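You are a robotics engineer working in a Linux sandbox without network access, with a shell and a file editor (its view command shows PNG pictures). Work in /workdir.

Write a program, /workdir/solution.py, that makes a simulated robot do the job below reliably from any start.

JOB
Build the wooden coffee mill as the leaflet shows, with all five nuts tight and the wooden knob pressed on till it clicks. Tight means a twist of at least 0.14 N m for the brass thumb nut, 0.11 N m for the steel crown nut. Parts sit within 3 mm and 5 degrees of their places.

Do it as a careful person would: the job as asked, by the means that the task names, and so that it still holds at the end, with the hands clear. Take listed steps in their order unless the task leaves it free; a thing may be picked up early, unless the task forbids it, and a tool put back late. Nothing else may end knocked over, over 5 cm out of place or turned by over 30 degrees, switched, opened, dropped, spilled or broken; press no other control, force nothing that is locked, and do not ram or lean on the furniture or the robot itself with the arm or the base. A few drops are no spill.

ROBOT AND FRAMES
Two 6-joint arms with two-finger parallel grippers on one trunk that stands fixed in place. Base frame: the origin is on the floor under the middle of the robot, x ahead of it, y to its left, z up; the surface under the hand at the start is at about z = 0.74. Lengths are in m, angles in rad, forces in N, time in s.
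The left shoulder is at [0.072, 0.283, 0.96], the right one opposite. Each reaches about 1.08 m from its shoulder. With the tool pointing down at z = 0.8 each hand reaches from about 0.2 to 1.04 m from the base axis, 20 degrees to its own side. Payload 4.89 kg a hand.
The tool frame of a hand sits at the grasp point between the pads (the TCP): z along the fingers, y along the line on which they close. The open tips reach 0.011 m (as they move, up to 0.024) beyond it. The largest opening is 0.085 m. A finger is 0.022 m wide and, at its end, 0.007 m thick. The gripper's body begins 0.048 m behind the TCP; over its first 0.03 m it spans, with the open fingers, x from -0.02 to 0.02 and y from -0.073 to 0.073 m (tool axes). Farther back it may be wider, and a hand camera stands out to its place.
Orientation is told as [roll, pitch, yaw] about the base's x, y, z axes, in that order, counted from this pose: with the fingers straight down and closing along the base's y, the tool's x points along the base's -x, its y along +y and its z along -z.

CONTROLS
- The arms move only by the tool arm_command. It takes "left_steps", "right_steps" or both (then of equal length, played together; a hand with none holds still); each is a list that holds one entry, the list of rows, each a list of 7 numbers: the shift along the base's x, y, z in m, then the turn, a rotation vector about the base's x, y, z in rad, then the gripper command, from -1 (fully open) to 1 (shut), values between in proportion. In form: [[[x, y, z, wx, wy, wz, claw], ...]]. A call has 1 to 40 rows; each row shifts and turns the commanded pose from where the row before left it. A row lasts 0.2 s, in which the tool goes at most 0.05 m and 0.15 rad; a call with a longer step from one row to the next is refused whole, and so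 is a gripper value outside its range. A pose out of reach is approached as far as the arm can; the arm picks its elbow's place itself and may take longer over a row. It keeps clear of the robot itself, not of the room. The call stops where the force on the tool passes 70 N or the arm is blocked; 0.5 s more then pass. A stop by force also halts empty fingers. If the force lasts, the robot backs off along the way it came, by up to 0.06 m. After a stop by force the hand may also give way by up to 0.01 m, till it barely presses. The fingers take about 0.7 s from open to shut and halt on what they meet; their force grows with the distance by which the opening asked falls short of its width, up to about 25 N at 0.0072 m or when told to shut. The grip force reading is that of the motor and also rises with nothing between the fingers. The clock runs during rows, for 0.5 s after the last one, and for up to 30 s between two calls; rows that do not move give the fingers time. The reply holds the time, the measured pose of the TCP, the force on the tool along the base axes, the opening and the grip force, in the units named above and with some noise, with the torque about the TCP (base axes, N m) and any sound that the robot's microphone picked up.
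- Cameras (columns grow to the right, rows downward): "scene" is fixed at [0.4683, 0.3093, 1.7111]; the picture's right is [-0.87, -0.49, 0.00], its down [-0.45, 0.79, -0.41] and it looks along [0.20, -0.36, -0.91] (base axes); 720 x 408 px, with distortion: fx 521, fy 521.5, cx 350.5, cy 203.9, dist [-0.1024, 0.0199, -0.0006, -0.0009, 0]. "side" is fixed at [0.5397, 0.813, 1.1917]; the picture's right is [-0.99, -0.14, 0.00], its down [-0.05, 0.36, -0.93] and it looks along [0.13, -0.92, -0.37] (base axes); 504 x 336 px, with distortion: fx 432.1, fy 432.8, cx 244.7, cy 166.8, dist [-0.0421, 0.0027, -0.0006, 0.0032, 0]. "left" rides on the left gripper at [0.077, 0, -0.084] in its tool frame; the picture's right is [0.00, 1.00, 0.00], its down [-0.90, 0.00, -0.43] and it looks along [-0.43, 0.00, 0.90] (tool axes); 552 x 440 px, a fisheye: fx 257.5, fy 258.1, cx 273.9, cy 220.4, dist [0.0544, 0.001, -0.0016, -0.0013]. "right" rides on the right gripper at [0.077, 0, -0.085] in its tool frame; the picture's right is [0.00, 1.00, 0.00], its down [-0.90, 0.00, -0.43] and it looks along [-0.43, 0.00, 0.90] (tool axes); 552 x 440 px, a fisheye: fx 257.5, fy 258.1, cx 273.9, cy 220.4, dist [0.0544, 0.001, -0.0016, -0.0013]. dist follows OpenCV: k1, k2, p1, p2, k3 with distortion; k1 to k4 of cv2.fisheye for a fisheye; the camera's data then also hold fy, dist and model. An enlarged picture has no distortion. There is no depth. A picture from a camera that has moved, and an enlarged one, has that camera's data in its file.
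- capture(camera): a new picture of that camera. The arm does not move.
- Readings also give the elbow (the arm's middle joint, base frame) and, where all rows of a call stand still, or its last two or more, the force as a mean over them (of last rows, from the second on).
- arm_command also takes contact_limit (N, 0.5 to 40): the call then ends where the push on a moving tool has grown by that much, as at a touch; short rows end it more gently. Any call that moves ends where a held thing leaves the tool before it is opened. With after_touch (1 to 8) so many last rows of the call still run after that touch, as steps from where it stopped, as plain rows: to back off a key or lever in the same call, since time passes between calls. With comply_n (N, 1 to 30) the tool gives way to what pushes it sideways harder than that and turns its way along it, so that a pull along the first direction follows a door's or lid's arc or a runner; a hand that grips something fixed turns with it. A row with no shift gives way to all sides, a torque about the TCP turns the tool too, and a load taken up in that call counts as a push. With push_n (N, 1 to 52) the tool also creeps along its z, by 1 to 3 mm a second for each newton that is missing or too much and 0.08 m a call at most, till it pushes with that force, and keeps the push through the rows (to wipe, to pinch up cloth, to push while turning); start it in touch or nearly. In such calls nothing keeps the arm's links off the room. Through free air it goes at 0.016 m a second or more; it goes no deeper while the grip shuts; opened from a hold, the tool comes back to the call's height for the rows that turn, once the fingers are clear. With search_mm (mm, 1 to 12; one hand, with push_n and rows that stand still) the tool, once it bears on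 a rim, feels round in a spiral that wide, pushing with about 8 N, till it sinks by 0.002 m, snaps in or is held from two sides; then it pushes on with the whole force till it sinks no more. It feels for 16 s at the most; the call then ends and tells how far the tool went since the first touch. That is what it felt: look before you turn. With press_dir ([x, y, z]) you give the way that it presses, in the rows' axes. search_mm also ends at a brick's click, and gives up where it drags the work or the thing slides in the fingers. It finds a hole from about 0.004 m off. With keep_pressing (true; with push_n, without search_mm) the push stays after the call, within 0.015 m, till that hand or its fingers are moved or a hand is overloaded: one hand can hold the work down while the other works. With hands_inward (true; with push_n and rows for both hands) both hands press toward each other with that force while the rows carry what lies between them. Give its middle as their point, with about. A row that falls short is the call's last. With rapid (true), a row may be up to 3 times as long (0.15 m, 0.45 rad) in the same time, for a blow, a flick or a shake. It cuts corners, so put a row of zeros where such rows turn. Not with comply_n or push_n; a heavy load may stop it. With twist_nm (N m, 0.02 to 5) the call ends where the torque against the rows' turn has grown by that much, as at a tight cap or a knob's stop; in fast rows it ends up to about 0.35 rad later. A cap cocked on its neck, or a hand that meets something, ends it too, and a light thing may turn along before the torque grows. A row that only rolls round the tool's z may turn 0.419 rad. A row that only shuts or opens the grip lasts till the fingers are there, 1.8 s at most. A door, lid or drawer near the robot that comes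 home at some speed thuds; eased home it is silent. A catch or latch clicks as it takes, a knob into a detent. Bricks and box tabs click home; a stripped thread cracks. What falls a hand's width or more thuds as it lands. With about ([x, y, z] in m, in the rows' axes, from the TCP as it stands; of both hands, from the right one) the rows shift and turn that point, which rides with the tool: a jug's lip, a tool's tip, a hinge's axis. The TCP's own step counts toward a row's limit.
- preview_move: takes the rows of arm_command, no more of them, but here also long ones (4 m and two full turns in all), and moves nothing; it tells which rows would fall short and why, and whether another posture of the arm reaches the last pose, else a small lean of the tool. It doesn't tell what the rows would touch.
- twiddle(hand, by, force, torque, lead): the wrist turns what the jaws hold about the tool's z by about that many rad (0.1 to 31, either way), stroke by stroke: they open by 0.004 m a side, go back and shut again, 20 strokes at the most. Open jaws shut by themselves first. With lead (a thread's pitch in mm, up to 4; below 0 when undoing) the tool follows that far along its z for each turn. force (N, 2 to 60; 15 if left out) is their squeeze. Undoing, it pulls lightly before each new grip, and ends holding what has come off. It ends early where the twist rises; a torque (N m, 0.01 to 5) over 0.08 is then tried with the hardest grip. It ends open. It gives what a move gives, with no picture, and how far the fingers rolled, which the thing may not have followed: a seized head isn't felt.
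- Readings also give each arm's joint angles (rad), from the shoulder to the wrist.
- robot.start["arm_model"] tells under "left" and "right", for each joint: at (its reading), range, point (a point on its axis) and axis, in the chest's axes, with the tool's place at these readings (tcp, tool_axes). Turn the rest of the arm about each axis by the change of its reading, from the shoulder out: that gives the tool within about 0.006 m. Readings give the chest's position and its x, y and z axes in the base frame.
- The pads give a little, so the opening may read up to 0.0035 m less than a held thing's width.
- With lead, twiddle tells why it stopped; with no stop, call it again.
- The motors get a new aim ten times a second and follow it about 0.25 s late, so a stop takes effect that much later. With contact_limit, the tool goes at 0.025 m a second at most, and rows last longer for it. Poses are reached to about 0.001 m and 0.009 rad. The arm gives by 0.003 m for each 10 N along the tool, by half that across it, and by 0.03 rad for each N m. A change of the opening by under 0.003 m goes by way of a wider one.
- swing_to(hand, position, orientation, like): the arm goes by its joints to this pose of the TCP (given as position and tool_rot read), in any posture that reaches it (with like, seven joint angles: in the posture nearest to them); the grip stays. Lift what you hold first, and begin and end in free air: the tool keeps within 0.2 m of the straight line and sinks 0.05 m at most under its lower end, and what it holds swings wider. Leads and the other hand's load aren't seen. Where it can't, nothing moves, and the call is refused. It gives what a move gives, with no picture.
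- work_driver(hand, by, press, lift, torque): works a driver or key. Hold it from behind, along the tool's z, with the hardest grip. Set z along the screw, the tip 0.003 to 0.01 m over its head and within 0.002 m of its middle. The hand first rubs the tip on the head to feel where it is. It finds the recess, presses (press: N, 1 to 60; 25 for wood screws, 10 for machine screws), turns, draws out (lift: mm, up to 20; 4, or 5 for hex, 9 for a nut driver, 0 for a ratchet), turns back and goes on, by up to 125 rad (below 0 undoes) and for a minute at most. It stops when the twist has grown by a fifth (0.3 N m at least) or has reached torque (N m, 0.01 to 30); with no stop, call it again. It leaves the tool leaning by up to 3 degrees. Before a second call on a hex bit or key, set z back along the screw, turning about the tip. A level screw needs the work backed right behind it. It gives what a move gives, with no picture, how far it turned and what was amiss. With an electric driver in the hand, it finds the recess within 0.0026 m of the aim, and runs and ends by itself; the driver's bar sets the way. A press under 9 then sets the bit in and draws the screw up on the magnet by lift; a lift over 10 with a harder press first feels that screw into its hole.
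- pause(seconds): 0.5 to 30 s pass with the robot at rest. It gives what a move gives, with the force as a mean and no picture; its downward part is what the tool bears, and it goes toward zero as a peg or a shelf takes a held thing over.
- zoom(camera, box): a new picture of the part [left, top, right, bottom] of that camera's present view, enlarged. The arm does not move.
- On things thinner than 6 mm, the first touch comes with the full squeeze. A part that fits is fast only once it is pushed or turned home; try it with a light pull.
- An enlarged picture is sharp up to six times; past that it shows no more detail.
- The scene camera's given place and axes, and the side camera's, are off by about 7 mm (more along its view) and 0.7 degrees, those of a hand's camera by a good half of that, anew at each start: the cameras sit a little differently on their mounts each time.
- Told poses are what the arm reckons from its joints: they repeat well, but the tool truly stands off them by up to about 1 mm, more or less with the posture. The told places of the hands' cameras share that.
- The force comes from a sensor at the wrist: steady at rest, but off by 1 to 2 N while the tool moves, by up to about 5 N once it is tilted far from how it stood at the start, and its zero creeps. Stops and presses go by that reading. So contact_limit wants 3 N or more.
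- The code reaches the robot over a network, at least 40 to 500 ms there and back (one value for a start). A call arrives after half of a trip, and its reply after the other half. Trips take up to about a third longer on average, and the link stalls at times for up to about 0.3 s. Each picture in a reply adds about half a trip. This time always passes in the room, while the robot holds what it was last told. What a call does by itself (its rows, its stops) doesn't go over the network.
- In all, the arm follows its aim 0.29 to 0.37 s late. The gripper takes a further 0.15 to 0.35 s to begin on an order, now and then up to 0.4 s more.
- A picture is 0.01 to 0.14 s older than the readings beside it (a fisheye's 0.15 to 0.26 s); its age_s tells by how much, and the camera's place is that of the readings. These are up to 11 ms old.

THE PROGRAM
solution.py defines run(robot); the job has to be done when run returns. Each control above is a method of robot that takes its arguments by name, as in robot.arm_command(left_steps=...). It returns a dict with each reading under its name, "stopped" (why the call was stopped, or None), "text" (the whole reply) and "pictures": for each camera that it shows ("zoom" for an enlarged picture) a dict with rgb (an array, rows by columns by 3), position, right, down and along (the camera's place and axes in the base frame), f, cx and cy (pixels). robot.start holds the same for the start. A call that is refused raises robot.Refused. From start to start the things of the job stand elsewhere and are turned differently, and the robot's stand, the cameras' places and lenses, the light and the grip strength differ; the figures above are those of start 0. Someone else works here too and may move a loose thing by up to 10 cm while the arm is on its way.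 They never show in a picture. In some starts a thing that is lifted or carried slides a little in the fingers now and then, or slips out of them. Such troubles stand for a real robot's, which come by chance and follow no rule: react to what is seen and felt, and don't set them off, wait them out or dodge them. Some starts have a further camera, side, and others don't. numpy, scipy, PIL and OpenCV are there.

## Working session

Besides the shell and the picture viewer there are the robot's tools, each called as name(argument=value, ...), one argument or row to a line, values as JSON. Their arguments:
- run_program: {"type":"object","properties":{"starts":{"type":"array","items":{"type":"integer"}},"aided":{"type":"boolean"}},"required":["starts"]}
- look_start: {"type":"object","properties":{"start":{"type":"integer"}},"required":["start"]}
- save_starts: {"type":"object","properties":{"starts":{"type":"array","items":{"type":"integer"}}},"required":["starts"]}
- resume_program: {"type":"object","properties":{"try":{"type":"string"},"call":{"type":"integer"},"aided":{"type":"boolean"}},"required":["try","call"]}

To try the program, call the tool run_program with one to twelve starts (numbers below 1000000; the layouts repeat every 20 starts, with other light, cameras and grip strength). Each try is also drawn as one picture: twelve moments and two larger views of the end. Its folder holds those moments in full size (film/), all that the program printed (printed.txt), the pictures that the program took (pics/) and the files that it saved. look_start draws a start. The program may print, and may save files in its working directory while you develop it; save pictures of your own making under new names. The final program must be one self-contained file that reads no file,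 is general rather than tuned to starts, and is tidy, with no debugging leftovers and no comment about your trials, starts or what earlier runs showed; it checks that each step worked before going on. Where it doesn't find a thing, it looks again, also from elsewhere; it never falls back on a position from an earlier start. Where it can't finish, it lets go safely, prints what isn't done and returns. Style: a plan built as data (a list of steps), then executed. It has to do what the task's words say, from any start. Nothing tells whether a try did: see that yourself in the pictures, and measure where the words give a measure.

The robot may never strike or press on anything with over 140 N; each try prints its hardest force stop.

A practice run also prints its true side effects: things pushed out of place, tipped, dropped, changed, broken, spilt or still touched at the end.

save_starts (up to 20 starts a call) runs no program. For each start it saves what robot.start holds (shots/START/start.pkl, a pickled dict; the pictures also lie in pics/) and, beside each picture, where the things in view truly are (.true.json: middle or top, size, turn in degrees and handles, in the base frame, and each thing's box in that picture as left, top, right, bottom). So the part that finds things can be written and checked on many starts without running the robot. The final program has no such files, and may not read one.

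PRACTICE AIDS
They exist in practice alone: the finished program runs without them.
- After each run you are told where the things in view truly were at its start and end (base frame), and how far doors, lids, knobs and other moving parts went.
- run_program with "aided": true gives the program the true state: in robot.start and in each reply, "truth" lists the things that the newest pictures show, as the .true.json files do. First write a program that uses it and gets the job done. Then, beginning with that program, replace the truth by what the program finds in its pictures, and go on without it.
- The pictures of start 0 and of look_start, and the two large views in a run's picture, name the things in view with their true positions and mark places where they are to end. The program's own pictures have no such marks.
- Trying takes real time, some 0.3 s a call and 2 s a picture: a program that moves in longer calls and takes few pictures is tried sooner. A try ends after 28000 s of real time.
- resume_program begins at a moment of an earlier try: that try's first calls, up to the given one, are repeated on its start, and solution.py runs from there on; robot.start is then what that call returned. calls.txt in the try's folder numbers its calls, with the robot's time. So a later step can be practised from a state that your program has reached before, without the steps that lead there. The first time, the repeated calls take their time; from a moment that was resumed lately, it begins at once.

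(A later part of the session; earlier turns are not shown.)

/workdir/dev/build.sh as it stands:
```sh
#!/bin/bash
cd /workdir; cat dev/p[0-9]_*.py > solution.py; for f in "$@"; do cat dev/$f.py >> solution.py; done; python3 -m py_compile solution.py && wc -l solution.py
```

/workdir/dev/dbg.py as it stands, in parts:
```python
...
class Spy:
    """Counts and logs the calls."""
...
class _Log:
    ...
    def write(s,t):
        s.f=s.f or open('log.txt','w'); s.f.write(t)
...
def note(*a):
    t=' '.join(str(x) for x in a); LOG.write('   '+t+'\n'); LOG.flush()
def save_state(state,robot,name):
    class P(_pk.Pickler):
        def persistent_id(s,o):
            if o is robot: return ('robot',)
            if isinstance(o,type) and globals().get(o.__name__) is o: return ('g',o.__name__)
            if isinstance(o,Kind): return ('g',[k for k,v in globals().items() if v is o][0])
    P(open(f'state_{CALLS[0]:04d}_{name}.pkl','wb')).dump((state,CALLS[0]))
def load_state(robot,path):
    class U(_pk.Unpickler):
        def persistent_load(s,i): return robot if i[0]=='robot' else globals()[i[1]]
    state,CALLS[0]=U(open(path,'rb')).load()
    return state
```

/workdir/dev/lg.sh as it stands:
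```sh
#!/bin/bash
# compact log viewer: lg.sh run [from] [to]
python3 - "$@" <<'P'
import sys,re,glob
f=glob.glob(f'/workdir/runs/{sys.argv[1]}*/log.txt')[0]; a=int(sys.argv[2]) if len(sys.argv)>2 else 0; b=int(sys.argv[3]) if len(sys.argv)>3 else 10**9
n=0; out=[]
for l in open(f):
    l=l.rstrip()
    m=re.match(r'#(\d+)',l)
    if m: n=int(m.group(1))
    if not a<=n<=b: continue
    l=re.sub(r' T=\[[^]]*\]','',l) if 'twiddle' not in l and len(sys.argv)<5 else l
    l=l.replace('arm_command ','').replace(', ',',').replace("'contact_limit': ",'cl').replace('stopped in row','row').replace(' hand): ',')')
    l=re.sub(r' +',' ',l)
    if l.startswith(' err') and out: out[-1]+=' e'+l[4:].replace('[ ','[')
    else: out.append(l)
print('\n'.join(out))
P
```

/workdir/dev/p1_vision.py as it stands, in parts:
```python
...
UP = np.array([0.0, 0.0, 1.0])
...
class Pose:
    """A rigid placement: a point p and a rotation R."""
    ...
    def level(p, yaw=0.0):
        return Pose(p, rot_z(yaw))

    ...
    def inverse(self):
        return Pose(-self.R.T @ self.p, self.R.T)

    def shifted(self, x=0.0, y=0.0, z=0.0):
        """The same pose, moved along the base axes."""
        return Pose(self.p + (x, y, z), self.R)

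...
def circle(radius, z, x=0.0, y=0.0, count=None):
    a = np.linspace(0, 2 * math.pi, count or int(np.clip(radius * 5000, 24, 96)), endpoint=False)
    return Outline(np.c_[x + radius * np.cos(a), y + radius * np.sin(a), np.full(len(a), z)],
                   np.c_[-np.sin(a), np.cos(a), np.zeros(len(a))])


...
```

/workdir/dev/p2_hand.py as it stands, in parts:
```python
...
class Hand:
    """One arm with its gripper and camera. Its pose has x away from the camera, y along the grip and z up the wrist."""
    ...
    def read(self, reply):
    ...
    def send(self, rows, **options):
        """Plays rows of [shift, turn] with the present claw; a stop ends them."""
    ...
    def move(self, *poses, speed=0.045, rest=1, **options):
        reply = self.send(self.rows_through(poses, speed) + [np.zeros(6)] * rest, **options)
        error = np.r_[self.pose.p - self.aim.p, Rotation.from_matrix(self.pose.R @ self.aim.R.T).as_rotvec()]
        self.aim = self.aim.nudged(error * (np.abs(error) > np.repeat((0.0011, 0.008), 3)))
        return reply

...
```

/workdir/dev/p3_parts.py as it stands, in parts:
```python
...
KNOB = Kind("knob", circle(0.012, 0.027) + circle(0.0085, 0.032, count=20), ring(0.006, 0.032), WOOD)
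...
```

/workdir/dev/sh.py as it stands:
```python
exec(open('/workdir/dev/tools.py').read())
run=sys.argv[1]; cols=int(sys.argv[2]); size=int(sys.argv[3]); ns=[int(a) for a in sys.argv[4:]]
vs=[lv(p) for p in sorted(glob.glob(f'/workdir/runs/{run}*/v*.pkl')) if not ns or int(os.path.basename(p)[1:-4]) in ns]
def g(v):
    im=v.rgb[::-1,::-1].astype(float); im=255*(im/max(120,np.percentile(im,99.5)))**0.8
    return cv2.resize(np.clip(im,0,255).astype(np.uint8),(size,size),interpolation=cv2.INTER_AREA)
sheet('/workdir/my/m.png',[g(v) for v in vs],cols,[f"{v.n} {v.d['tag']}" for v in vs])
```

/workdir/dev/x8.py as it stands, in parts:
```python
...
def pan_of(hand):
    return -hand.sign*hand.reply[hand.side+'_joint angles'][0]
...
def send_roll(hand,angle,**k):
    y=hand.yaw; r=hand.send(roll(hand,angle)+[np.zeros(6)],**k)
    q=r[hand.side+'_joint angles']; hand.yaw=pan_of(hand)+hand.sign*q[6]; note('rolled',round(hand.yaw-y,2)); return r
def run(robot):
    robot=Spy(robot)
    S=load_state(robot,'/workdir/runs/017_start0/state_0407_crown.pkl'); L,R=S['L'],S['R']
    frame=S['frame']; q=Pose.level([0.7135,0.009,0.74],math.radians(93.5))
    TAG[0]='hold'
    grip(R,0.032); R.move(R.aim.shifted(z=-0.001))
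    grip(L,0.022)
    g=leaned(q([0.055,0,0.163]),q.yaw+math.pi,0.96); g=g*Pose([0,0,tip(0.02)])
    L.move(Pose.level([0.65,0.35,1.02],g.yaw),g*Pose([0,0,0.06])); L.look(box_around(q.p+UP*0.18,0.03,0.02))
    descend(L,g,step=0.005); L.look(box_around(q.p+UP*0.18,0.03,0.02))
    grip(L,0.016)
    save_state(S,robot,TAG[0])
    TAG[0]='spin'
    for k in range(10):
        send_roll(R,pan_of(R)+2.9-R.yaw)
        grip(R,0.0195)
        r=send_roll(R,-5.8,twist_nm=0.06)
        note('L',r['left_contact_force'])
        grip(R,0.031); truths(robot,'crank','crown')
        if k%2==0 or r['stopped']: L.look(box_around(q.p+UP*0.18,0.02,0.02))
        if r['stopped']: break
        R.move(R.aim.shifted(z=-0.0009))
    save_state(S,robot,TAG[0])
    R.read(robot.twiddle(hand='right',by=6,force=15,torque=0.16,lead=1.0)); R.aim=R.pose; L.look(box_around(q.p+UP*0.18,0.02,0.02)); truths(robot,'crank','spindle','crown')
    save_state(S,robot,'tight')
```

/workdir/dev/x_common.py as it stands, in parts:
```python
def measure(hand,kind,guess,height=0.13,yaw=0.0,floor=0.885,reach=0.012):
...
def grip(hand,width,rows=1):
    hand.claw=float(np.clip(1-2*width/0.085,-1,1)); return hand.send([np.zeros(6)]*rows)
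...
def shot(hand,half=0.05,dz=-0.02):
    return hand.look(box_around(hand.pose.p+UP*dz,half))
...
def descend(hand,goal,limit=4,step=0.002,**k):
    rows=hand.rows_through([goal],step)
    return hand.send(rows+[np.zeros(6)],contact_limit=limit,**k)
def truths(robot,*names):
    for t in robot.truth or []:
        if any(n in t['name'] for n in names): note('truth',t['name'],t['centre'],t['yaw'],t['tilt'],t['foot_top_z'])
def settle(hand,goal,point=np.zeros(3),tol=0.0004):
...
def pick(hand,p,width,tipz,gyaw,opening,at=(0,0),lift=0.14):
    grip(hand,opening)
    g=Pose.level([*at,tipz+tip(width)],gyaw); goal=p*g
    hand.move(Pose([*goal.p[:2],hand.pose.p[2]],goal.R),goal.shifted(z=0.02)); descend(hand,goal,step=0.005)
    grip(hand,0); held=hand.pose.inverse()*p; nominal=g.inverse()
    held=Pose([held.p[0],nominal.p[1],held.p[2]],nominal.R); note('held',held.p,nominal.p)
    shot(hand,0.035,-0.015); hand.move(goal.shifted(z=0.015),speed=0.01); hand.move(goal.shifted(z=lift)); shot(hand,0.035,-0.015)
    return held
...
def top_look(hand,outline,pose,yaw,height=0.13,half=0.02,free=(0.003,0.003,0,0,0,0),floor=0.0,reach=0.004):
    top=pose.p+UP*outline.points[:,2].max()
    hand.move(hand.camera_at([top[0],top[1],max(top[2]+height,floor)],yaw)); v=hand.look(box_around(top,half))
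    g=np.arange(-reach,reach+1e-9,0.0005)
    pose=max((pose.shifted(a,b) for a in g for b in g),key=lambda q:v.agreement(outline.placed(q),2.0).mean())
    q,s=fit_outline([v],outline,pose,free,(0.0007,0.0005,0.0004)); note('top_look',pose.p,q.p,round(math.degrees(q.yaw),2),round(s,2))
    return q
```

```bash
cd /workdir && dev/lg.sh 018 0 9999 T | cut -c1-300; python3 dev/sh.py 018 5 270
```

```text
#408 hold t=682.6 (4.0s) right p=[0.7138,0.01,0.9463] r=[-0.002,-0.002,-1.571] F=[0.3,-0.61,0.23] T=[0.04,0.05,0.0] w=0.0325 g=0.1 e [0. 0.1 0. 0. 1. -0. ]
#409 hold t=683.8 (0.9s) right p=[0.7139,0.0099,0.9452] r=[-0.002,-0.002,-1.571] F=[0.5,-0.6,0.2] T=[0.07,0.05,0.0] w=0.0325 g=0.0 e [0.1 0. -0.1 0. 1. -0. ]
#410 hold t=685.4 (1.1s) left p=[0.4492,0.4497,1.0501] r=[0.001,-0.002,0.002] F=[-0.15,0.73,0.47] T=[-0.11,0.02,0.0] w=0.022 g=0.1 e [-0.8 -0.3 0.1 1. -2. 2. ]
#411 hold t=690.4 (3.5s) left p=[0.7054,0.1322,0.9522] r=[0.005,-0.957,-1.51] F=[0.4,-0.3,0.9] T=[0.12,0.05,-0.06] w=0.022 g=0.0 e [-0.5 -0.5 0.9 3.2 -2.7 3.8]
#413 hold t=694.3 (2.5s) left {cl4} p=[0.709,0.0842,0.9173] r=[0.003,-0.958,-1.508] F=[0.2,-0.4,1.2] T=[0.17,0.01,0.01] w=0.022 g=0.0 e [0.1 0.6 0.5 2.1 -1.6 4.2]
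#415 hold t=696.6 (2.4s) left p=[0.7095,0.0834,0.9173] r=[0.003,-0.958,-1.508] F=[0.3,-1.02,0.87] T=[0.18,-0.01,0.02] w=0.016 g=0.0 e [0.6 -0.2 0.5 2.1 -1.6 4.2]
#416 spin t=700.0 (3.7s) right p=[0.7137,0.0099,0.9453] r=[0.0,0.005,-2.97] F=[0.4,-0.8,0.2] T=[0.11,0.06,-0.01] w=0.0325 g=0.0 e [-0.1 0. 0. 2.8 -5.9 3.2]
 rolled 4.88
#417 spin t=701.4 (3.2s) right p=[0.7137,0.0099,0.9453] r=[0.0,0.005,-2.972] F=[0.42,-0.63,-0.08] T=[0.08,0.04,-0.01] w=0.024 g=12.2 e [-0.1 0. 0. 2.8 -5.9 1.2]
#418 spin t=707.4 (24.5s) right {'twist_nm': 0.06} p=[0.7143,0.01,0.9449] r=[-0.002,-0.002,-2.489] F=[0.2,-0.2,-0.3] T=[0.0,-0.01,0.01] w=0.024 g=12.0 e [0.5 0.1 -0.4 2.4 1.8 1. ]
 rolled -5.8
 L [1.1,-1.2,0.8]
#419 spin t=708.8 (4.2s) right p=[0.7143,0.01,0.9449] r=[-0.002,-0.002,-2.489] F=[0.18,-0.36,-0.78] T=[0.09,0.03,-0.01] w=0.0312 g=0.1 e [0.5 0.1 -0.4 2.4 1.8 1. ]
 truth mill crank arm [0.713,0.041,0.912] 92.0 9 [0.892,0.931]
#421 spin t=710.3 (2.4s) right p=[0.7141,0.0101,0.9439] r=[-0.002,-0.002,-2.489] F=[0.0,-0.4,-0.1] T=[0.08,0.0,-0.01] w=0.0312 g=0.0 e [0.3 0.2 -0.5 2.4 1.8 1. ]
#422 spin t=714.3 (10.9s) right p=[0.7137,0.0104,0.9443] r=[0.0,0.003,-2.967] F=[0.2,-0.8,-0.1] T=[0.13,0.02,-0.01] w=0.0312 g=0.0 e [-0.1 0.5 -0.1 2.5 -3.9 7.2]
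 rolled 5.81
#423 spin t=715.7 (3.1s) right p=[0.7137,0.0104,0.9444] r=[0.0,0.003,-2.969] F=[0.04,-0.57,-0.03] T=[0.07,-0.04,0.0] w=0.0235 g=12.2 e [-0.1 0.5 0. 2.5 -4. 5.2]
#424 spin t=722.1 (27.5s) right {'twist_nm': 0.06} p=[0.7142,0.0103,0.9441] r=[-0.002,-0.002,-2.483] F=[-0.4,-0.7,-0.1] T=[0.0,-0.09,0.01] w=0.0232 g=12.0 e [0.4 0.4 -0.3 2.4 1.8 8. ]
 rolled -5.8
 L [0.8,-1.2,1.4]
#425 spin t=723.9 (7.1s) right p=[0.7142,0.0103,0.9441] r=[-0.002,-0.002,-2.483] F=[-0.18,-0.58,-0.39] T=[0.1,-0.04,0.0] w=0.0307 g=0.1 e [0.4 0.4 -0.3 2.4 1.8 8. ]
 truth mill crank arm [0.713,0.041,0.912] 92.0 9 [0.892,0.931]
#426 spin t=725.1 (2.1s) right p=[0.7143,0.0104,0.9427] r=[-0.002,-0.002,-2.483] F=[0.2,-0.6,0.2] T=[0.1,0.01,0.0] w=0.0307 g=0.1 e [0.5 0.5 -0.8 2.4 1.8 8. ]
#427 spin t=729.1 (6.7s) right p=[0.7141,0.0105,0.9432] r=[-0.001,0.002,-2.974] F=[0.2,-0.6,-0.2] T=[0.1,0.03,-0.01] w=0.0307 g=0.1 e [0.3 0.6 -0.3 3.3 -2.8 7.2]
 rolled 5.79
#428 spin t=730.5 (3.6s) right p=[0.7141,0.0105,0.9435] r=[0.0,0.002,-2.974] F=[0.17,-0.68,-0.19] T=[0.11,0.01,-0.02] w=0.0225 g=8.5 e [0.3 0.6 0. 2.3 -3. 7.2]
#429 spin t=736.5 (33.9s) right {'twist_nm': 0.06} p=[0.7138,0.01,0.9432] r=[0.001,0.0,-2.492] F=[0.2,-0.8,-0.6] T=[0.04,0.02,0.02] w=0.022 g=8.6 e [0. 0.1 -0.3 1.2 -1.6 6. ]
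 rolled -5.8
 L [0.8,-1.1,0.9]
#430 spin t=737.9 (5.5s) right p=[0.7139,0.01,0.9432] r=[0.001,0.0,-2.492] F=[0.19,-0.74,-0.82] T=[0.09,0.03,0.0] w=0.0307 g=0.0 e [0.1 0.1 -0.3 1.2 -1.6 6. ]
 truth mill crank arm [0.713,0.041,0.912] 92.0 9 [0.892,0.931]
#432 spin t=739.4 (1.2s) right p=[0.7137,0.01,0.9421] r=[0.001,-0.002,-2.492] F=[0.1,-0.8,0.0] T=[0.13,0.01,0.01] w=0.0307 g=0.0 e [-0.1 0.1 -0.5 -0. -0. 6. ]
#433 spin t=743.4 (7.7s) right p=[0.7137,0.01,0.9422] r=[0.002,0.005,-2.974] F=[0.4,-0.4,0.0] T=[0.07,0.05,-0.02] w=0.0307 g=0.1 e [-0.1 0.1 -0.4 0.9 -6.3 5.2]
 rolled 5.8
#434 spin t=744.7 (5.0s) right p=[0.7137,0.01,0.9423] r=[0.002,0.005,-2.974] F=[0.34,-0.57,0.05] T=[0.1,0.07,-0.01] w=0.0235 g=11.9 e [-0.1 0.1 -0.3 0.9 -6.3 5.2]
#435 spin t=750.1 (27.1s) right {'twist_nm': 0.06} p=[0.714,0.0103,0.942] r=[0.0,-0.002,-2.487] F=[0.0,-0.4,-0.1] T=[0.08,0.01,0.01] w=0.0235 g=11.0 e [0.2 0.4 -0.6 0.8 0.6 9. ]
 rolled -5.8
 L [0.4,-0.9,1.0]
#436 spin t=751.9 (4.4s) right p=[0.7139,0.0104,0.942] r=[0.0,-0.002,-2.487] F=[0.6,-0.36,-0.44] T=[0.04,0.11,-0.02] w=0.0307 g=0.0 e [0.1 0.5 -0.6 0.8 0.6 9. ]
 truth mill crank arm [0.713,0.041,0.912] 92.0 9 [0.892,0.931]
#437 spin t=753.1 (0.9s) right p=[0.714,0.0104,0.9421] r=[0.0,-0.002,-2.487] F=[0.5,-0.2,-0.2] T=[0.03,0.07,0.0] w=0.0307 g=0.0 e [0.2 0.5 0.4 0.8 0.6 9. ]
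#438 spin t=757.1 (6.2s) right p=[0.7142,0.0105,0.9414] r=[0.005,-0.002,-2.979] F=[0.0,-0.9,0.2] T=[0.13,0.01,-0.01] w=0.0307 g=0.1 e [0.4 0.6 -0.3 -3.3 0.2 -5.8]
 rolled 5.79
#439 spin t=758.5 (3.5s) right p=[0.7142,0.0105,0.9415] r=[0.003,0.0,-2.979] F=[-0.03,-0.89,0.13] T=[0.16,-0.03,0.0] w=0.024 g=11.9 e [0.4 0.6 -0.2 -1. -1.5 -5.8]
#440 spin t=763.7 (21.2s) right {'twist_nm': 0.06} p=[0.714,0.0101,0.941] r=[-0.002,-0.002,-2.491] F=[0.1,-0.8,-0.3] T=[0.06,-0.02,0.02] w=0.024 g=12.4 e [0.2 0.2 -0.7 2.4 1.8 -1. ]
 rolled -5.8
 L [0.9,-1.0,1.4]
#441 spin t=765.5 (5.7s) right p=[0.714,0.0101,0.9417] r=[-0.002,-0.002,-2.493] F=[0.38,-0.4,-0.86] T=[0.1,0.04,0.0] w=0.0312 g=0.1 e [0.2 0.2 0. 2.4 1.8 -3. ]
 truth mill crank arm [0.712,0.04,0.913] 92.0 7 [0.895,0.931]
#443 spin t=767.0 (4.3s) right p=[0.7138,0.0097,0.9407] r=[-0.002,-0.002,-2.491] F=[0.2,-0.2,0.0] T=[0.03,0.02,-0.01] w=0.0312 g=0.0 e [0. -0.2 -0.1 2.4 1.8 -1. ]
#444 spin t=770.9 (7.1s) right p=[0.7137,0.0102,0.9407] r=[-0.003,0.002,-2.974] F=[0.5,-0.7,0.0] T=[0.1,0.08,-0.01] w=0.0312 g=0.0 e [-0.1 0.3 -0.1 5.3 -2.5 0.2]
 rolled 5.8
#445 spin t=772.3 (3.1s) right p=[0.7137,0.0102,0.9406] r=[-0.003,0.002,-2.974] F=[0.31,-0.82,-0.13] T=[0.14,0.02,-0.01] w=0.0232 g=9.4 e [-0.1 0.3 -0.2 5.3 -2.5 0.2]
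#446 spin t=779.1 (27.9s) right {'twist_nm': 0.06} p=[0.7134,0.0102,0.9404] r=[-0.002,0.0,-2.489] F=[0.1,-0.7,0.0] T=[0.06,0.03,0.02] w=0.0225 g=8.2 e [-0.4 0.3 -0.4 3.6 0.2 2. ]
 rolled -5.8
 L [0.6,-0.8,0.9]
#447 spin t=780.5 (4.7s) right p=[0.7135,0.0102,0.9404] r=[-0.002,0.0,-2.489] F=[0.18,-0.5,-0.76] T=[0.08,0.05,0.0] w=0.0312 g=0.0 e [-0.3 0.3 -0.4 3.6 0.2 2. ]
 truth mill crank arm [0.712,0.04,0.914] 92.0 3 [0.899,0.929]
#448 spin t=781.7 (4.0s) right p=[0.7134,0.0102,0.9403] r=[-0.002,0.0,-2.489] F=[0.3,-0.3,-0.4] T=[0.05,0.04,-0.01] w=0.0312 g=0.0 e [-0.4 0.3 0.4 3.6 0.2 2. ]
#449 spin t=785.7 (12.3s) right p=[0.7134,0.0101,0.9399] r=[0.0,0.003,-2.972] F=[0.0,-0.4,-0.6] T=[0.07,0.0,0.01] w=0.0312 g=0.1 e [-0.4 0.2 0. 2.5 -3.9 3.2]
 rolled 5.8
#450 spin t=787.1 (4.3s) right p=[0.7134,0.0101,0.9399] r=[-0.002,0.003,-2.972] F=[-0.01,-0.69,-0.3] T=[0.07,0.02,0.01] w=0.0235 g=12.4 e [-0.4 0.2 0. 4.5 -3.6 3.2]
#451 spin t=790.3 (17.5s) right {'twist_nm': 0.06} p=[0.7133,0.0102,0.9394] r=[-0.004,0.003,-0.208] F=[0.7,-0.4,-0.1] T=[0.11,0.04,-0.01] w=0.0235 g=12.0 STOP row 11 (right)the torque grew by the amount asked; the commanded pose is now the measured one e [0. 0. 0. 0. 0. 0.]
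 rolled -3.52
 L [-0.1,-1.1,0.4]
#452 spin t=791.7 (4.6s) right p=[0.7133,0.0102,0.9394] r=[-0.005,0.004,-0.203] F=[0.39,-0.48,-0.4] T=[0.11,0.0,-0.01] w=0.0307 g=0.0 e [0. 0. 0. -0.8 1.2 5. ]
 truth mill crank arm [0.711,0.041,0.914] 93.0 3 [0.899,0.929]
#454 spin t=805.6 (47.3s) twiddle right {'by': 6,'force': 15,'torque': 0.16,'lead': 1.0} p=[0.7131,0.0103,0.9395] r=[-0.01,0.004,-0.682] F=[0.22,-0.52,-0.32] T=[0.02,0.07,-0.01] w=0.0355 g=0.2 STOP the twist at the wrist rose to the torque asked for fingers rolled: 0.349 | strokes: 2 | stopped: the 
 truth burr spindle [0.713,0.009,0.871] -99.0 2 [0.816,0.926]
 truth mill crank arm [0.712,0.041,0.914] 91.0 2 [0.9,0.929]
```

View /workdir/my/m.png

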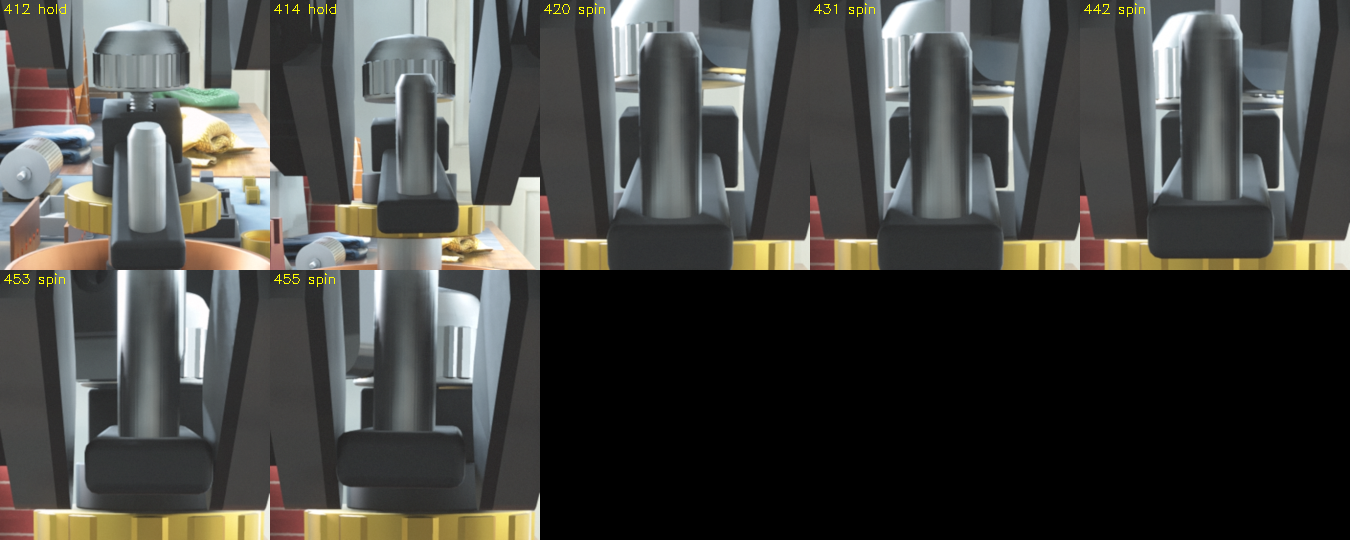

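```bash
cd /workdir && python3 - <<'E'
s=open('dev/x8.py').read()
open('dev/x9.py','w').write(s[:s.index('def run')]+'''def run(robot):
    robot=Spy(robot)
    S=load_state(robot,'/workdir/runs/018_start0/state_0455_tight.pkl'); L,R=S['L'],S['R']
    frame=S['frame']; q=Pose.level([0.7135,0.009,0.74],math.radians(92))
    TAG[0]='centre'
    R.yaw=pan_of(R)+R.sign*R.reply['right_joint angles'][6]
    R.move(Pose.level(R.aim.p,R.yaw))
    grip(R,0.0195); send_roll(R,0.17); shot(R); truths(robot,'crank','spindle','crown')
    grip(L,0.024); L.move(L.aim*Pose([0,0,0.06])); L.move(Pose.level([0.55,0.4,1.05],L.yaw))
    send_roll(R,0.8); shot(R,0.08); truths(robot,'crank','spindle','crown')
    send_roll(R,-0.8); shot(R,0.08); truths(robot,'crank','spindle','crown')
    grip(R,0.032); R.move(R.aim.shifted(z=0.06),Pose.level([0.45,-0.45,1.05]))
    TAG[0]='knob'
    L.move(Pose.level([0.742,0.2,1.0],1.57))
    p=measure(L,KNOB,Pose([0.742,0.13,0.74]),yaw=1.57,floor=0.93)
    held=pick(L,p*Pose.level([0,0,0],0),0.024,0.012,0,0.036,lift=0.21)
    t=top_look(L,circle(0.0033,0.187),Pose(q([0.065,0,0])),0,height=0.15,half=0.02,reach=0.012)
    goal=Pose.level(t.p+UP*0.169,0)*held.inverse()
    L.move(Pose([*goal.p[:2],L.pose.p[2]],goal.R)); settle(L,goal.shifted(z=0.024),held.p); shot(L,0.04,-0.025)
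    save_state(S,robot,'hover')
    descend(L,goal,limit=4); note('depth',L.pose.p-goal.p); shot(L,0.05,-0.025); truths(robot,'crank','spindle','knob','hopper')
    for k in range(12):
        r=L.send([[0,0,-0.0012,0,0,0],np.zeros(6),np.zeros(6)]); note('depth',L.pose.p-goal.p); 
        if k%2: shot(L,0.05,-0.025); truths(robot,'crank','spindle','knob','hopper','frame')
        if L.force[2]>25 or 'click' in r['text']: break
    grip(L,0.034); L.move(L.aim.shifted(z=0.05)); shot(L,0.06,-0.07); truths(robot,'crank','spindle','knob','hopper','frame')
''')
E
dev/build.sh dbg x_common x9
```

```text
682 solution.py
```

resume_program(
  try="018_start0",
  call=455,
  aided=true,
)

```text
start 0: the program ran to its end; ended at 881 s after 55 calls; force stops 0; side effects: none; picture: runs/019_start0/film.png
truly, at the start (base frame, m): mill frame middle [0.719, 0.01, 0.794], turned 91.0 degrees; grounds drawer middle [0.573, 0.11, 0.761], turned -150.0 degrees; mill wall panel middle [0.833, 0.175, 0.781], turned -91.0 degrees; mill wall panel middle [0.869, 0.174, 0.781], turned -91.0 degrees; mill wall panel middle [0.905, 0.174, 0.781], turned -91.0 degrees; mill front rail middle [0.797, 0.176, 0.759], turned -91.0 degrees; mill top plate middle [0.858, 0.005, 0.745], turned -90.0 degrees; steel ring burr middle [0.737, -0.299, 0.752], turned 25.0 degrees; burr spindle middle [0.9, 0.106, 0.806], turned -91.0 degrees; copper bean hopper middle [0.859, -0.211, 0.76], turned 66.0 degrees; steel spacer middle [0.592, -0.219, 0.746], turned 93.0 degrees; notched grind wheel middle [0.767, -0.104, 0.744], turned -13.0 degrees; black lock ring middle [0.565, -0.088, 0.744], turned -153.0 degrees; mill crank arm middle [0.496, -0.171, 0.753], turned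 32.0 degrees; brass thumb nut middle [0.647, -0.241, 0.746], turned 93.0 degrees; brass thumb nut middle [0.85, -0.101, 0.746], turned 143.0 degrees
truly, at the end (base frame, m): mill frame middle [0.714, 0.008, 0.794], turned 94.0 degrees; grounds drawer middle [0.728, 0.008, 0.775], turned 94.0 degrees; mill wall panel middle [0.711, 0.052, 0.789], turned 4.0 degrees; mill wall panel middle [0.67, 0.005, 0.789], turned -86.0 degrees; mill wall panel middle [0.717, -0.037, 0.789], turned 4.0 degrees; mill top plate middle [0.713, 0.007, 0.829], turned -86.0 degrees; steel ring burr middle [0.713, 0.008, 0.83], turned 25.0 degrees; burr spindle middle [0.713, 0.008, 0.871], turned -88.0 degrees; copper bean hopper middle [0.712, 0.008, 0.854], turned 94.0 degrees; steel spacer middle [0.712, 0.009, 0.88], turned 92.0 degrees; notched grind wheel middle [0.712, 0.009, 0.89], turned -14.0 degrees; black lock ring middle [0.712, 0.009, 0.898], turned -160.0 degrees; mill crank arm middle [0.709, 0.04, 0.914], turned 95.0 degrees; brass thumb nut middle [0.647, -0.241, 0.746], turned 93.0 degrees; brass thumb nut middle [0.85, -0.101, 0.746], turned 143.0 degrees; brass thumb nut middle [0.732, -0.222, 0.746], turned 116.0 degrees
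```

```bash
cd /workdir && dev/lg.sh 019 0 9999 T | sed 's/ e \[.*//' | cut -c1-240; python3 dev/sh.py 019 6 230
```

```text
#456 centre t=807.7 (8.9s) right p=[0.7127,0.0105,0.9392] r=[0.005,-0.002,-0.682] F=[1.0,-0.5,0.1] T=[0.08,0.15,0.0] w=0.0307 g=0.0
#457 centre t=809.1 (6.4s) right p=[0.7127,0.0104,0.9391] r=[0.005,-0.002,-0.682] F=[0.92,-0.76,0.0] T=[0.07,0.15,0.0] w=0.024 g=12.4
#458 centre t=810.3 (8.5s) right p=[0.7127,0.0103,0.939] r=[0.004,-0.002,-0.511] F=[0.0,-0.5,-0.1] T=[0.08,0.03,0.0] w=0.024 g=11.9
 rolled 0.17
 truth burr spindle [0.712,0.009,0.871] -89.0 2 [0.816,0.926]
 truth mill crank arm [0.711,0.041,0.914] 92.0 3 [0.899,0.929]
#460 centre t=812.0 (9.4s) left p=[0.7097,0.0835,0.9176] r=[0.003,-0.958,-1.508] F=[0.35,-0.78,0.72] T=[0.15,0.01,-0.04] w=0.024 g=0.1
#461 centre t=813.6 (9.6s) left p=[0.7064,0.1328,0.9521] r=[0.003,-0.958,-1.508] F=[0.5,-1.3,1.1] T=[0.25,0.04,-0.05] w=0.024 g=0.0
#462 centre t=816.4 (18.2s) left p=[0.5508,0.3994,1.051] r=[0.003,0.0,-1.505] F=[-0.1,0.4,0.8] T=[-0.08,-0.01,0.0] w=0.024 g=0.1
#463 centre t=817.8 (9.9s) right p=[0.7134,0.0107,0.9389] r=[0.002,0.0,0.292] F=[0.1,-0.6,0.0] T=[-0.02,0.11,0.0] w=0.024 g=11.6
 rolled 0.8
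 truth burr spindle [0.713,0.009,0.871] -43.0 1 [0.816,0.925]
 truth mill crank arm [0.69,0.032,0.914] 134.0 2 [0.899,0.929]
 truth steel crown nut [0.712,0.009,0.923] 56.0 1 [0.915,0.932]
#465 centre t=819.5 (9.4s) right p=[0.7133,0.0103,0.939] r=[-0.002,0.0,-0.511] F=[0.3,-0.7,0.1] T=[0.03,0.03,0.01] w=0.024 g=11.6
 rolled -0.8
 truth burr spindle [0.712,0.009,0.871] -89.0 2 [0.816,0.926]
 truth mill crank arm [0.709,0.041,0.914] 95.0 3 [0.899,0.929]
#467 centre t=821.2 (4.3s) right p=[0.7133,0.0103,0.9389] r=[-0.002,0.0,-0.51] F=[0.19,-0.44,-0.14] T=[0.1,0.05,-0.01] w=0.0325 g=0.1
#468 centre t=825.4 (3.5s) right p=[0.4503,-0.4505,1.0499] r=[0.001,-0.002,0.004] F=[0.6,-0.6,0.0] T=[0.09,0.08,-0.01] w=0.0325 g=0.1
#469 knob t=831.0 (6.5s) left p=[0.7419,0.1992,1.0002] r=[0.007,0.002,1.571] F=[0.0,1.2,0.5] T=[-0.21,0.02,0.0] w=0.024 g=0.1
#470 knob t=832.5 (1.3s) left p=[0.7438,0.204,0.935] r=[0.007,0.002,1.571] F=[0.2,0.8,0.4] T=[-0.13,0.03,0.01] w=0.024 g=0.0
 measure knob score 0.77 sup 0.44 [0.743 0.1301 0.74 ] 0.0
#472 knob t=834.3 (1.1s) left p=[0.7438,0.2041,0.9349] r=[0.007,0.002,1.571] F=[0.29,0.66,0.78] T=[-0.13,0.03,0.0] w=0.036 g=0.0
#473 knob t=838.9 (3.2s) left p=[0.7431,0.1297,0.7955] r=[0.007,0.0,0.002] F=[0.2,1.1,1.1] T=[-0.16,0.05,0.0] w=0.036 g=0.2
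#474 knob t=841.1 (1.6s) left {cl4} p=[0.743,0.1296,0.776] r=[0.007,0.002,0.002] F=[-0.2,0.9,0.9] T=[-0.15,-0.01,0.0] w=0.036 g=0.1
#475 knob t=842.5 (1.4s) left p=[0.7431,0.1296,0.7761] r=[0.007,0.002,0.002] F=[-0.09,0.75,0.75] T=[-0.13,-0.01,0.01] w=0.0255 g=25.2
 held [ 0. 0. -0.0361] [ 0. 0. -0.036]
#477 knob t=844.4 (1.6s) left p=[0.7429,0.1296,0.791] r=[0.007,0.002,0.002] F=[-0.5,1.3,-0.2] T=[-0.2,-0.04,-0.02] w=0.0255 g=24.5
#478 knob t=846.6 (2.4s) left p=[0.7427,0.1297,0.9861] r=[0.007,0.002,0.002] F=[-0.4,0.8,0.4] T=[-0.12,-0.05,-0.01] w=0.0255 g=25.0
#480 knob t=848.5 (1.7s) left p=[0.7857,0.0717,0.9974] r=[0.007,0.002,0.002] F=[0.1,0.9,0.7] T=[-0.15,0.03,-0.01] w=0.0255 g=24.7
 top_look [0.7062 0.073 0.74 ] [0.7063 0.0728 0.74 ] 0.0 0.64
#482 knob t=850.5 (2.5s) left p=[0.7058,0.0729,0.9975] r=[0.007,0.002,0.002] F=[-0.2,1.0,0.7] T=[-0.16,0.0,0.0] w=0.0255 g=24.8
#483 knob t=851.9 (2.0s) left p=[0.706,0.0733,0.969] r=[0.007,0.002,0.002] F=[0.1,1.0,0.4] T=[-0.15,0.04,0.02] w=0.0255 g=25.0
#484 knob t=853.3 (2.0s) left p=[0.7064,0.0717,0.9687] r=[0.007,0.002,0.002] F=[0.0,1.4,0.2] T=[-0.2,0.03,0.02] w=0.0255 g=24.9
#485 knob t=854.7 (1.9s) left p=[0.7064,0.073,0.9697] r=[0.007,0.002,0.002] F=[-0.1,1.2,0.2] T=[-0.19,0.02,0.0] w=0.0255 g=24.9
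#486 knob t=856.1 (1.4s) left p=[0.7065,0.0727,0.9688] r=[0.007,0.002,0.002] F=[0.1,0.9,0.6] T=[-0.16,0.04,-0.02] w=0.0255 g=24.8
 settled [0.8,0.88,0.42,0.2] [0.007,0.002,0.002]
#488 knob t=859.1 (5.5s) left {cl4} p=[0.707,0.0727,0.9569] r=[0.007,0.002,0.002] F=[0.2,1.1,0.5] T=[-0.17,0.05,-0.01] w=0.0255 g=24.9 STOP row 10 (left)touch
 depth [ 0.0007 -0.0001 0.0118]
 truth burr spindle [0.713,0.008,0.871] -88.0 1 [0.816,0.926]
 truth copper bean hopper [0.712,0.008,0.854] 94.0 0 [0.834,0.874]
 truth mill crank arm [0.71,0.04,0.914] 95.0 3 [0.899,0.929]
#490 knob t=860.8 (3.9s) left p=[0.7059,0.0724,0.9557] r=[0.009,0.002,0.002] F=[-0.15,1.46,0.76] T=[-0.16,-0.01,-0.01] w=0.0255 g=24.7
 depth [-0.0004 -0.0004 0.0106]
#491 knob t=862.2 (4.7s) left p=[0.7059,0.0727,0.9549] r=[0.009,0.002,0.002] F=[-0.13,0.8,0.59] T=[-0.08,-0.01,-0.01] w=0.0255 g=24.6
 depth [-0.0004 -0.0001 0.0098]
 truth mill frame [0.714,0.008,0.794] 94.0 0 [0.74,0.848]
 truth burr spindle [0.713,0.008,0.871] -88.0 1 [0.816,0.926]
 truth copper bean hopper [0.712,0.008,0.854] 94.0 0 [0.834,0.874]
 truth mill crank arm [0.709,0.04,0.914] 95.0 3 [0.899,0.929]
#493 knob t=863.9 (4.7s) left p=[0.7059,0.0725,0.9527] r=[0.009,0.002,0.002] F=[-0.18,1.31,0.42] T=[-0.22,0.0,-0.01] w=0.0255 g=24.2
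 depth [-0.0004 -0.0003 0.0076]
#494 knob t=865.3 (4.7s) left p=[0.706,0.0725,0.9514] r=[0.007,0.002,0.002] F=[-0.39,1.08,1.08] T=[-0.15,-0.04,0.0] w=0.0255 g=24.2
 depth [-0.0003 -0.0003 0.0063]
 truth mill frame [0.714,0.008,0.794] 94.0 0 [0.74,0.848]
 truth burr spindle [0.713,0.008,0.871] -88.0 1 [0.816,0.925]
 truth copper bean hopper [0.712,0.008,0.854] 94.0 0 [0.834,0.874]
 truth mill crank arm [0.709,0.04,0.914] 95.0 3 [0.899,0.929]
#496 knob t=867.0 (4.4s) left p=[0.706,0.0727,0.9506] r=[0.007,0.002,0.002] F=[-0.19,0.84,0.67] T=[-0.12,-0.05,0.0] w=0.0255 g=24.6
 depth [-0.0003 -0.0001 0.0055]
#497 knob t=868.4 (5.2s) left p=[0.7059,0.0727,0.9496] r=[0.007,0.002,0.002] F=[-0.36,0.77,0.98] T=[-0.14,-0.03,0.0] w=0.0255 g=24.6
 depth [-0.0004 -0.0001 0.0045]
 truth mill frame [0.714,0.008,0.794] 94.0 0 [0.74,0.848]
 truth burr spindle [0.713,0.008,0.871] -88.0 1 [0.816,0.925]
 truth copper bean hopper [0.712,0.008,0.854] 94.0 0 [0.834,0.874]
 truth mill crank arm [0.709,0.04,0.914] 95.0 3 [0.899,0.929]
#499 knob t=870.1 (6.6s) left p=[0.7059,0.0724,0.9484] r=[0.007,0.002,0.002] F=[-0.11,1.17,1.08] T=[-0.16,0.02,0.02] w=0.0255 g=24.9
 depth [-0.0004 -0.0004 0.0033]
#500 knob t=871.5 (5.1s) left p=[0.7062,0.0725,0.9472] r=[0.009,0.002,0.002] F=[-0.61,1.29,0.92] T=[-0.17,-0.07,0.01] w=0.0255 g=25.7
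 depth [-0.0001 -0.0003 0.0021]
 truth mill frame [0.714,0.008,0.794] 94.0 0 [0.74,0.848]
 truth burr spindle [0.713,0.008,0.871] -88.0 1 [0.816,0.925]
 truth copper bean hopper [0.712,0.008,0.854] 94.0 0 [0.834,0.874]
 truth mill crank arm [0.709,0.04,0.914] 95.0 3 [0.899,0.929]
#502 knob t=873.2 (4.6s) left p=[0.7061,0.0726,0.9451] r=[0.007,0.002,0.002] F=[-0.07,1.17,1.02] T=[-0.15,0.02,0.0] w=0.0255 g=24.6
 depth [-0.0002 -0.0002 -0. ]
#503 knob t=874.6 (4.1s) left p=[0.706,0.0727,0.9442] r=[0.007,0.002,0.002] F=[0.07,1.12,0.82] T=[-0.16,0.05,0.01] w=0.0255 g=24.3
 depth [-0.0003 -0.0001 -0.0009]
 truth mill frame [0.714,0.008,0.794] 94.0 0 [0.74,0.848]
 truth burr spindle [0.713,0.008,0.871] -88.0 1 [0.816,0.925]
 truth copper bean hopper [0.712,0.008,0.854] 94.0 0 [0.834,0.874]
 truth mill crank arm [0.709,0.04,0.914] 95.0 3 [0.899,0.929]
#505 knob t=876.3 (6.7s) left p=[0.7059,0.0726,0.9431] r=[0.007,0.002,0.002] F=[-0.04,1.12,0.97] T=[-0.12,0.0,0.01] w=0.0255 g=24.7
 depth [-0.0004 -0.0002 -0.002 ]
#506 knob t=877.6 (4.9s) left p=[0.7059,0.0727,0.9425] r=[0.007,0.002,0.002] F=[-0.37,0.93,1.39] T=[-0.09,-0.02,0.0] w=0.0255 g=24.2
 depth [-0.0004 -0.0001 -0.0026]
 truth mill frame [0.714,0.008,0.794] 94.0 0 [0.74,0.848]
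 truth burr spindle [0.713,0.008,0.871] -88.0 1 [0.816,0.926]
 truth copper bean hopper [0.712,0.008,0.854] 94.0 0 [0.834,0.874]
 truth mill crank arm [0.709,0.04,0.914] 95.0 4 [0.898,0.929]
#508 knob t=879.4 (3.3s) left p=[0.7059,0.0726,0.9425] r=[0.007,0.002,0.002] F=[-0.42,0.52,0.73] T=[-0.06,-0.06,0.0] w=0.0345 g=0.1
#509 knob t=880.9 (1.1s) left p=[0.7061,0.0721,0.9924] r=[0.007,0.002,0.002] F=[-0.1,0.6,0.8] T=[-0.11,-0.01,-0.02] w=0.0345 g=0.1
 truth mill frame [0.714,0.008,0.794] 94.0 0 [0.74,0.848]
 truth burr spindle [0.713,0.008,0.871] -88.0 1 [0.816,0.926]
 truth copper bean hopper [0.712,0.008,0.854] 94.0 0 [0.834,0.874]
 truth mill crank arm [0.709,0.04,0.914] 95.0 3 [0.898,0.929]
```

View /workdir/my/m.png

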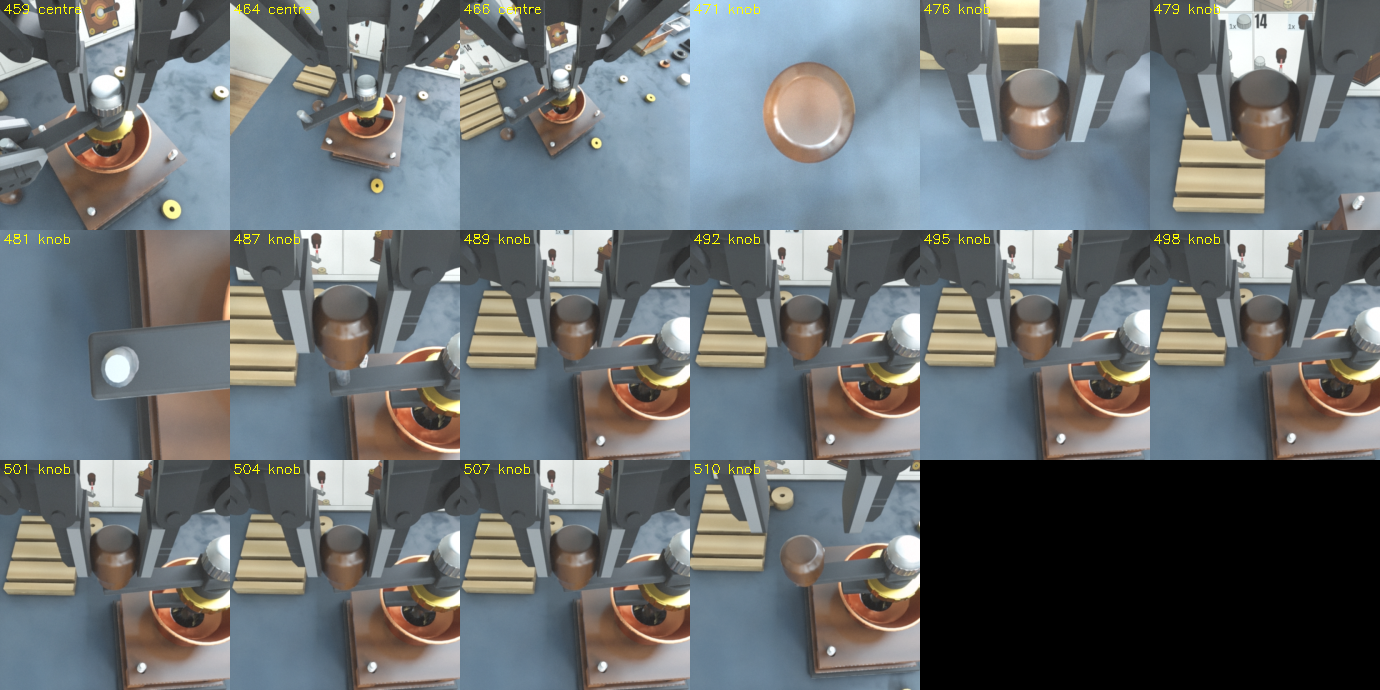

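```bash
cd /workdir && python3 - <<'E'
s=open('dev/x8.py').read()
open('dev/x10.py','w').write(s[:s.index('def run')]+'''def run(robot):
    robot=Spy(robot); CALLS[0]=507
    L=Hand.__new__(Hand); L.robot=robot; L.side='left'; L.sign=1; L.claw=1.0; L.yaw=0.0; L.read(robot.start); L.aim=L.pose
    S=load_state(robot,'/workdir/runs/019_start0/state_0487_hover.pkl'); L.lens=S['L'].lens; L.mount=S['L'].mount; CALLS[0]=507
    TAG[0]='press'
    for k in range(16):
        r=L.send([[0,0,-0.0012,0,0,0],np.zeros(6),np.zeros(6)])
        shot(L,0.06,-0.035); truths(robot,'crank','spindle','knob','hopper')
        if L.force[2]>22 or 'click' in r['text']: break
    note(r['text'][:200],list(r.keys()))
    grip(L,0.034); L.move(L.aim.shifted(z=0.05)); shot(L,0.06,-0.07); truths(robot,'crank','spindle','knob','hopper','frame')
''')
E
dev/build.sh dbg x_common x10
```

```text
667 solution.py
```

resume_program(
  try="019_start0",
  call=507,
  aided=true,
)

```text
start 0: the program ran to its end; ended at 910 s after 35 calls; force stops 0; side effects: none; picture: runs/020_start0/film.png
truly, at the start (base frame, m): mill frame middle [0.719, 0.01, 0.794], turned 91.0 degrees; grounds drawer middle [0.573, 0.11, 0.761], turned -150.0 degrees; mill wall panel middle [0.833, 0.175, 0.781], turned -91.0 degrees; mill wall panel middle [0.869, 0.174, 0.781], turned -91.0 degrees; mill wall panel middle [0.905, 0.174, 0.781], turned -91.0 degrees; mill front rail middle [0.797, 0.176, 0.759], turned -91.0 degrees; mill top plate middle [0.858, 0.005, 0.745], turned -90.0 degrees; steel ring burr middle [0.737, -0.299, 0.752], turned 25.0 degrees; burr spindle middle [0.9, 0.106, 0.806], turned -91.0 degrees; copper bean hopper middle [0.859, -0.211, 0.76], turned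 66.0 degrees; steel spacer middle [0.592, -0.219, 0.746], turned 93.0 degrees; notched grind wheel middle [0.767, -0.104, 0.744], turned -13.0 degrees; black lock ring middle [0.565, -0.088, 0.744], turned -153.0 degrees; mill crank arm middle [0.496, -0.171, 0.753], turned 32.0 degrees; brass thumb nut middle [0.647, -0.241, 0.746], turned 93.0 degrees; brass thumb nut middle [0.85, -0.101, 0.746], turned 143.0 degrees
truly, at the end (base frame, m): mill frame middle [0.714, 0.008, 0.794], turned 94.0 degrees; grounds drawer middle [0.728, 0.008, 0.775], turned 94.0 degrees; mill wall panel middle [0.711, 0.052, 0.789], turned 4.0 degrees; mill wall panel middle [0.67, 0.005, 0.789], turned -86.0 degrees; mill wall panel middle [0.717, -0.037, 0.789], turned 4.0 degrees; mill top plate middle [0.714, 0.007, 0.829], turned -86.0 degrees; steel ring burr middle [0.713, 0.007, 0.83], turned 25.0 degrees; burr spindle middle [0.713, 0.007, 0.871], turned -86.0 degrees; copper bean hopper middle [0.713, 0.007, 0.854], turned 94.0 degrees; steel spacer middle [0.713, 0.008, 0.88], turned 92.0 degrees; notched grind wheel middle [0.713, 0.008, 0.89], turned -14.0 degrees; black lock ring middle [0.713, 0.008, 0.898], turned -161.0 degrees; mill crank arm middle [0.71, 0.04, 0.913], turned 94.0 degrees; brass thumb nut middle [0.647, -0.241, 0.746], turned 93.0 degrees; brass thumb nut middle [0.85, -0.101, 0.746], turned 143.0 degrees; brass thumb nut middle [0.732, -0.222, 0.746], turned 116.0 degrees
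```

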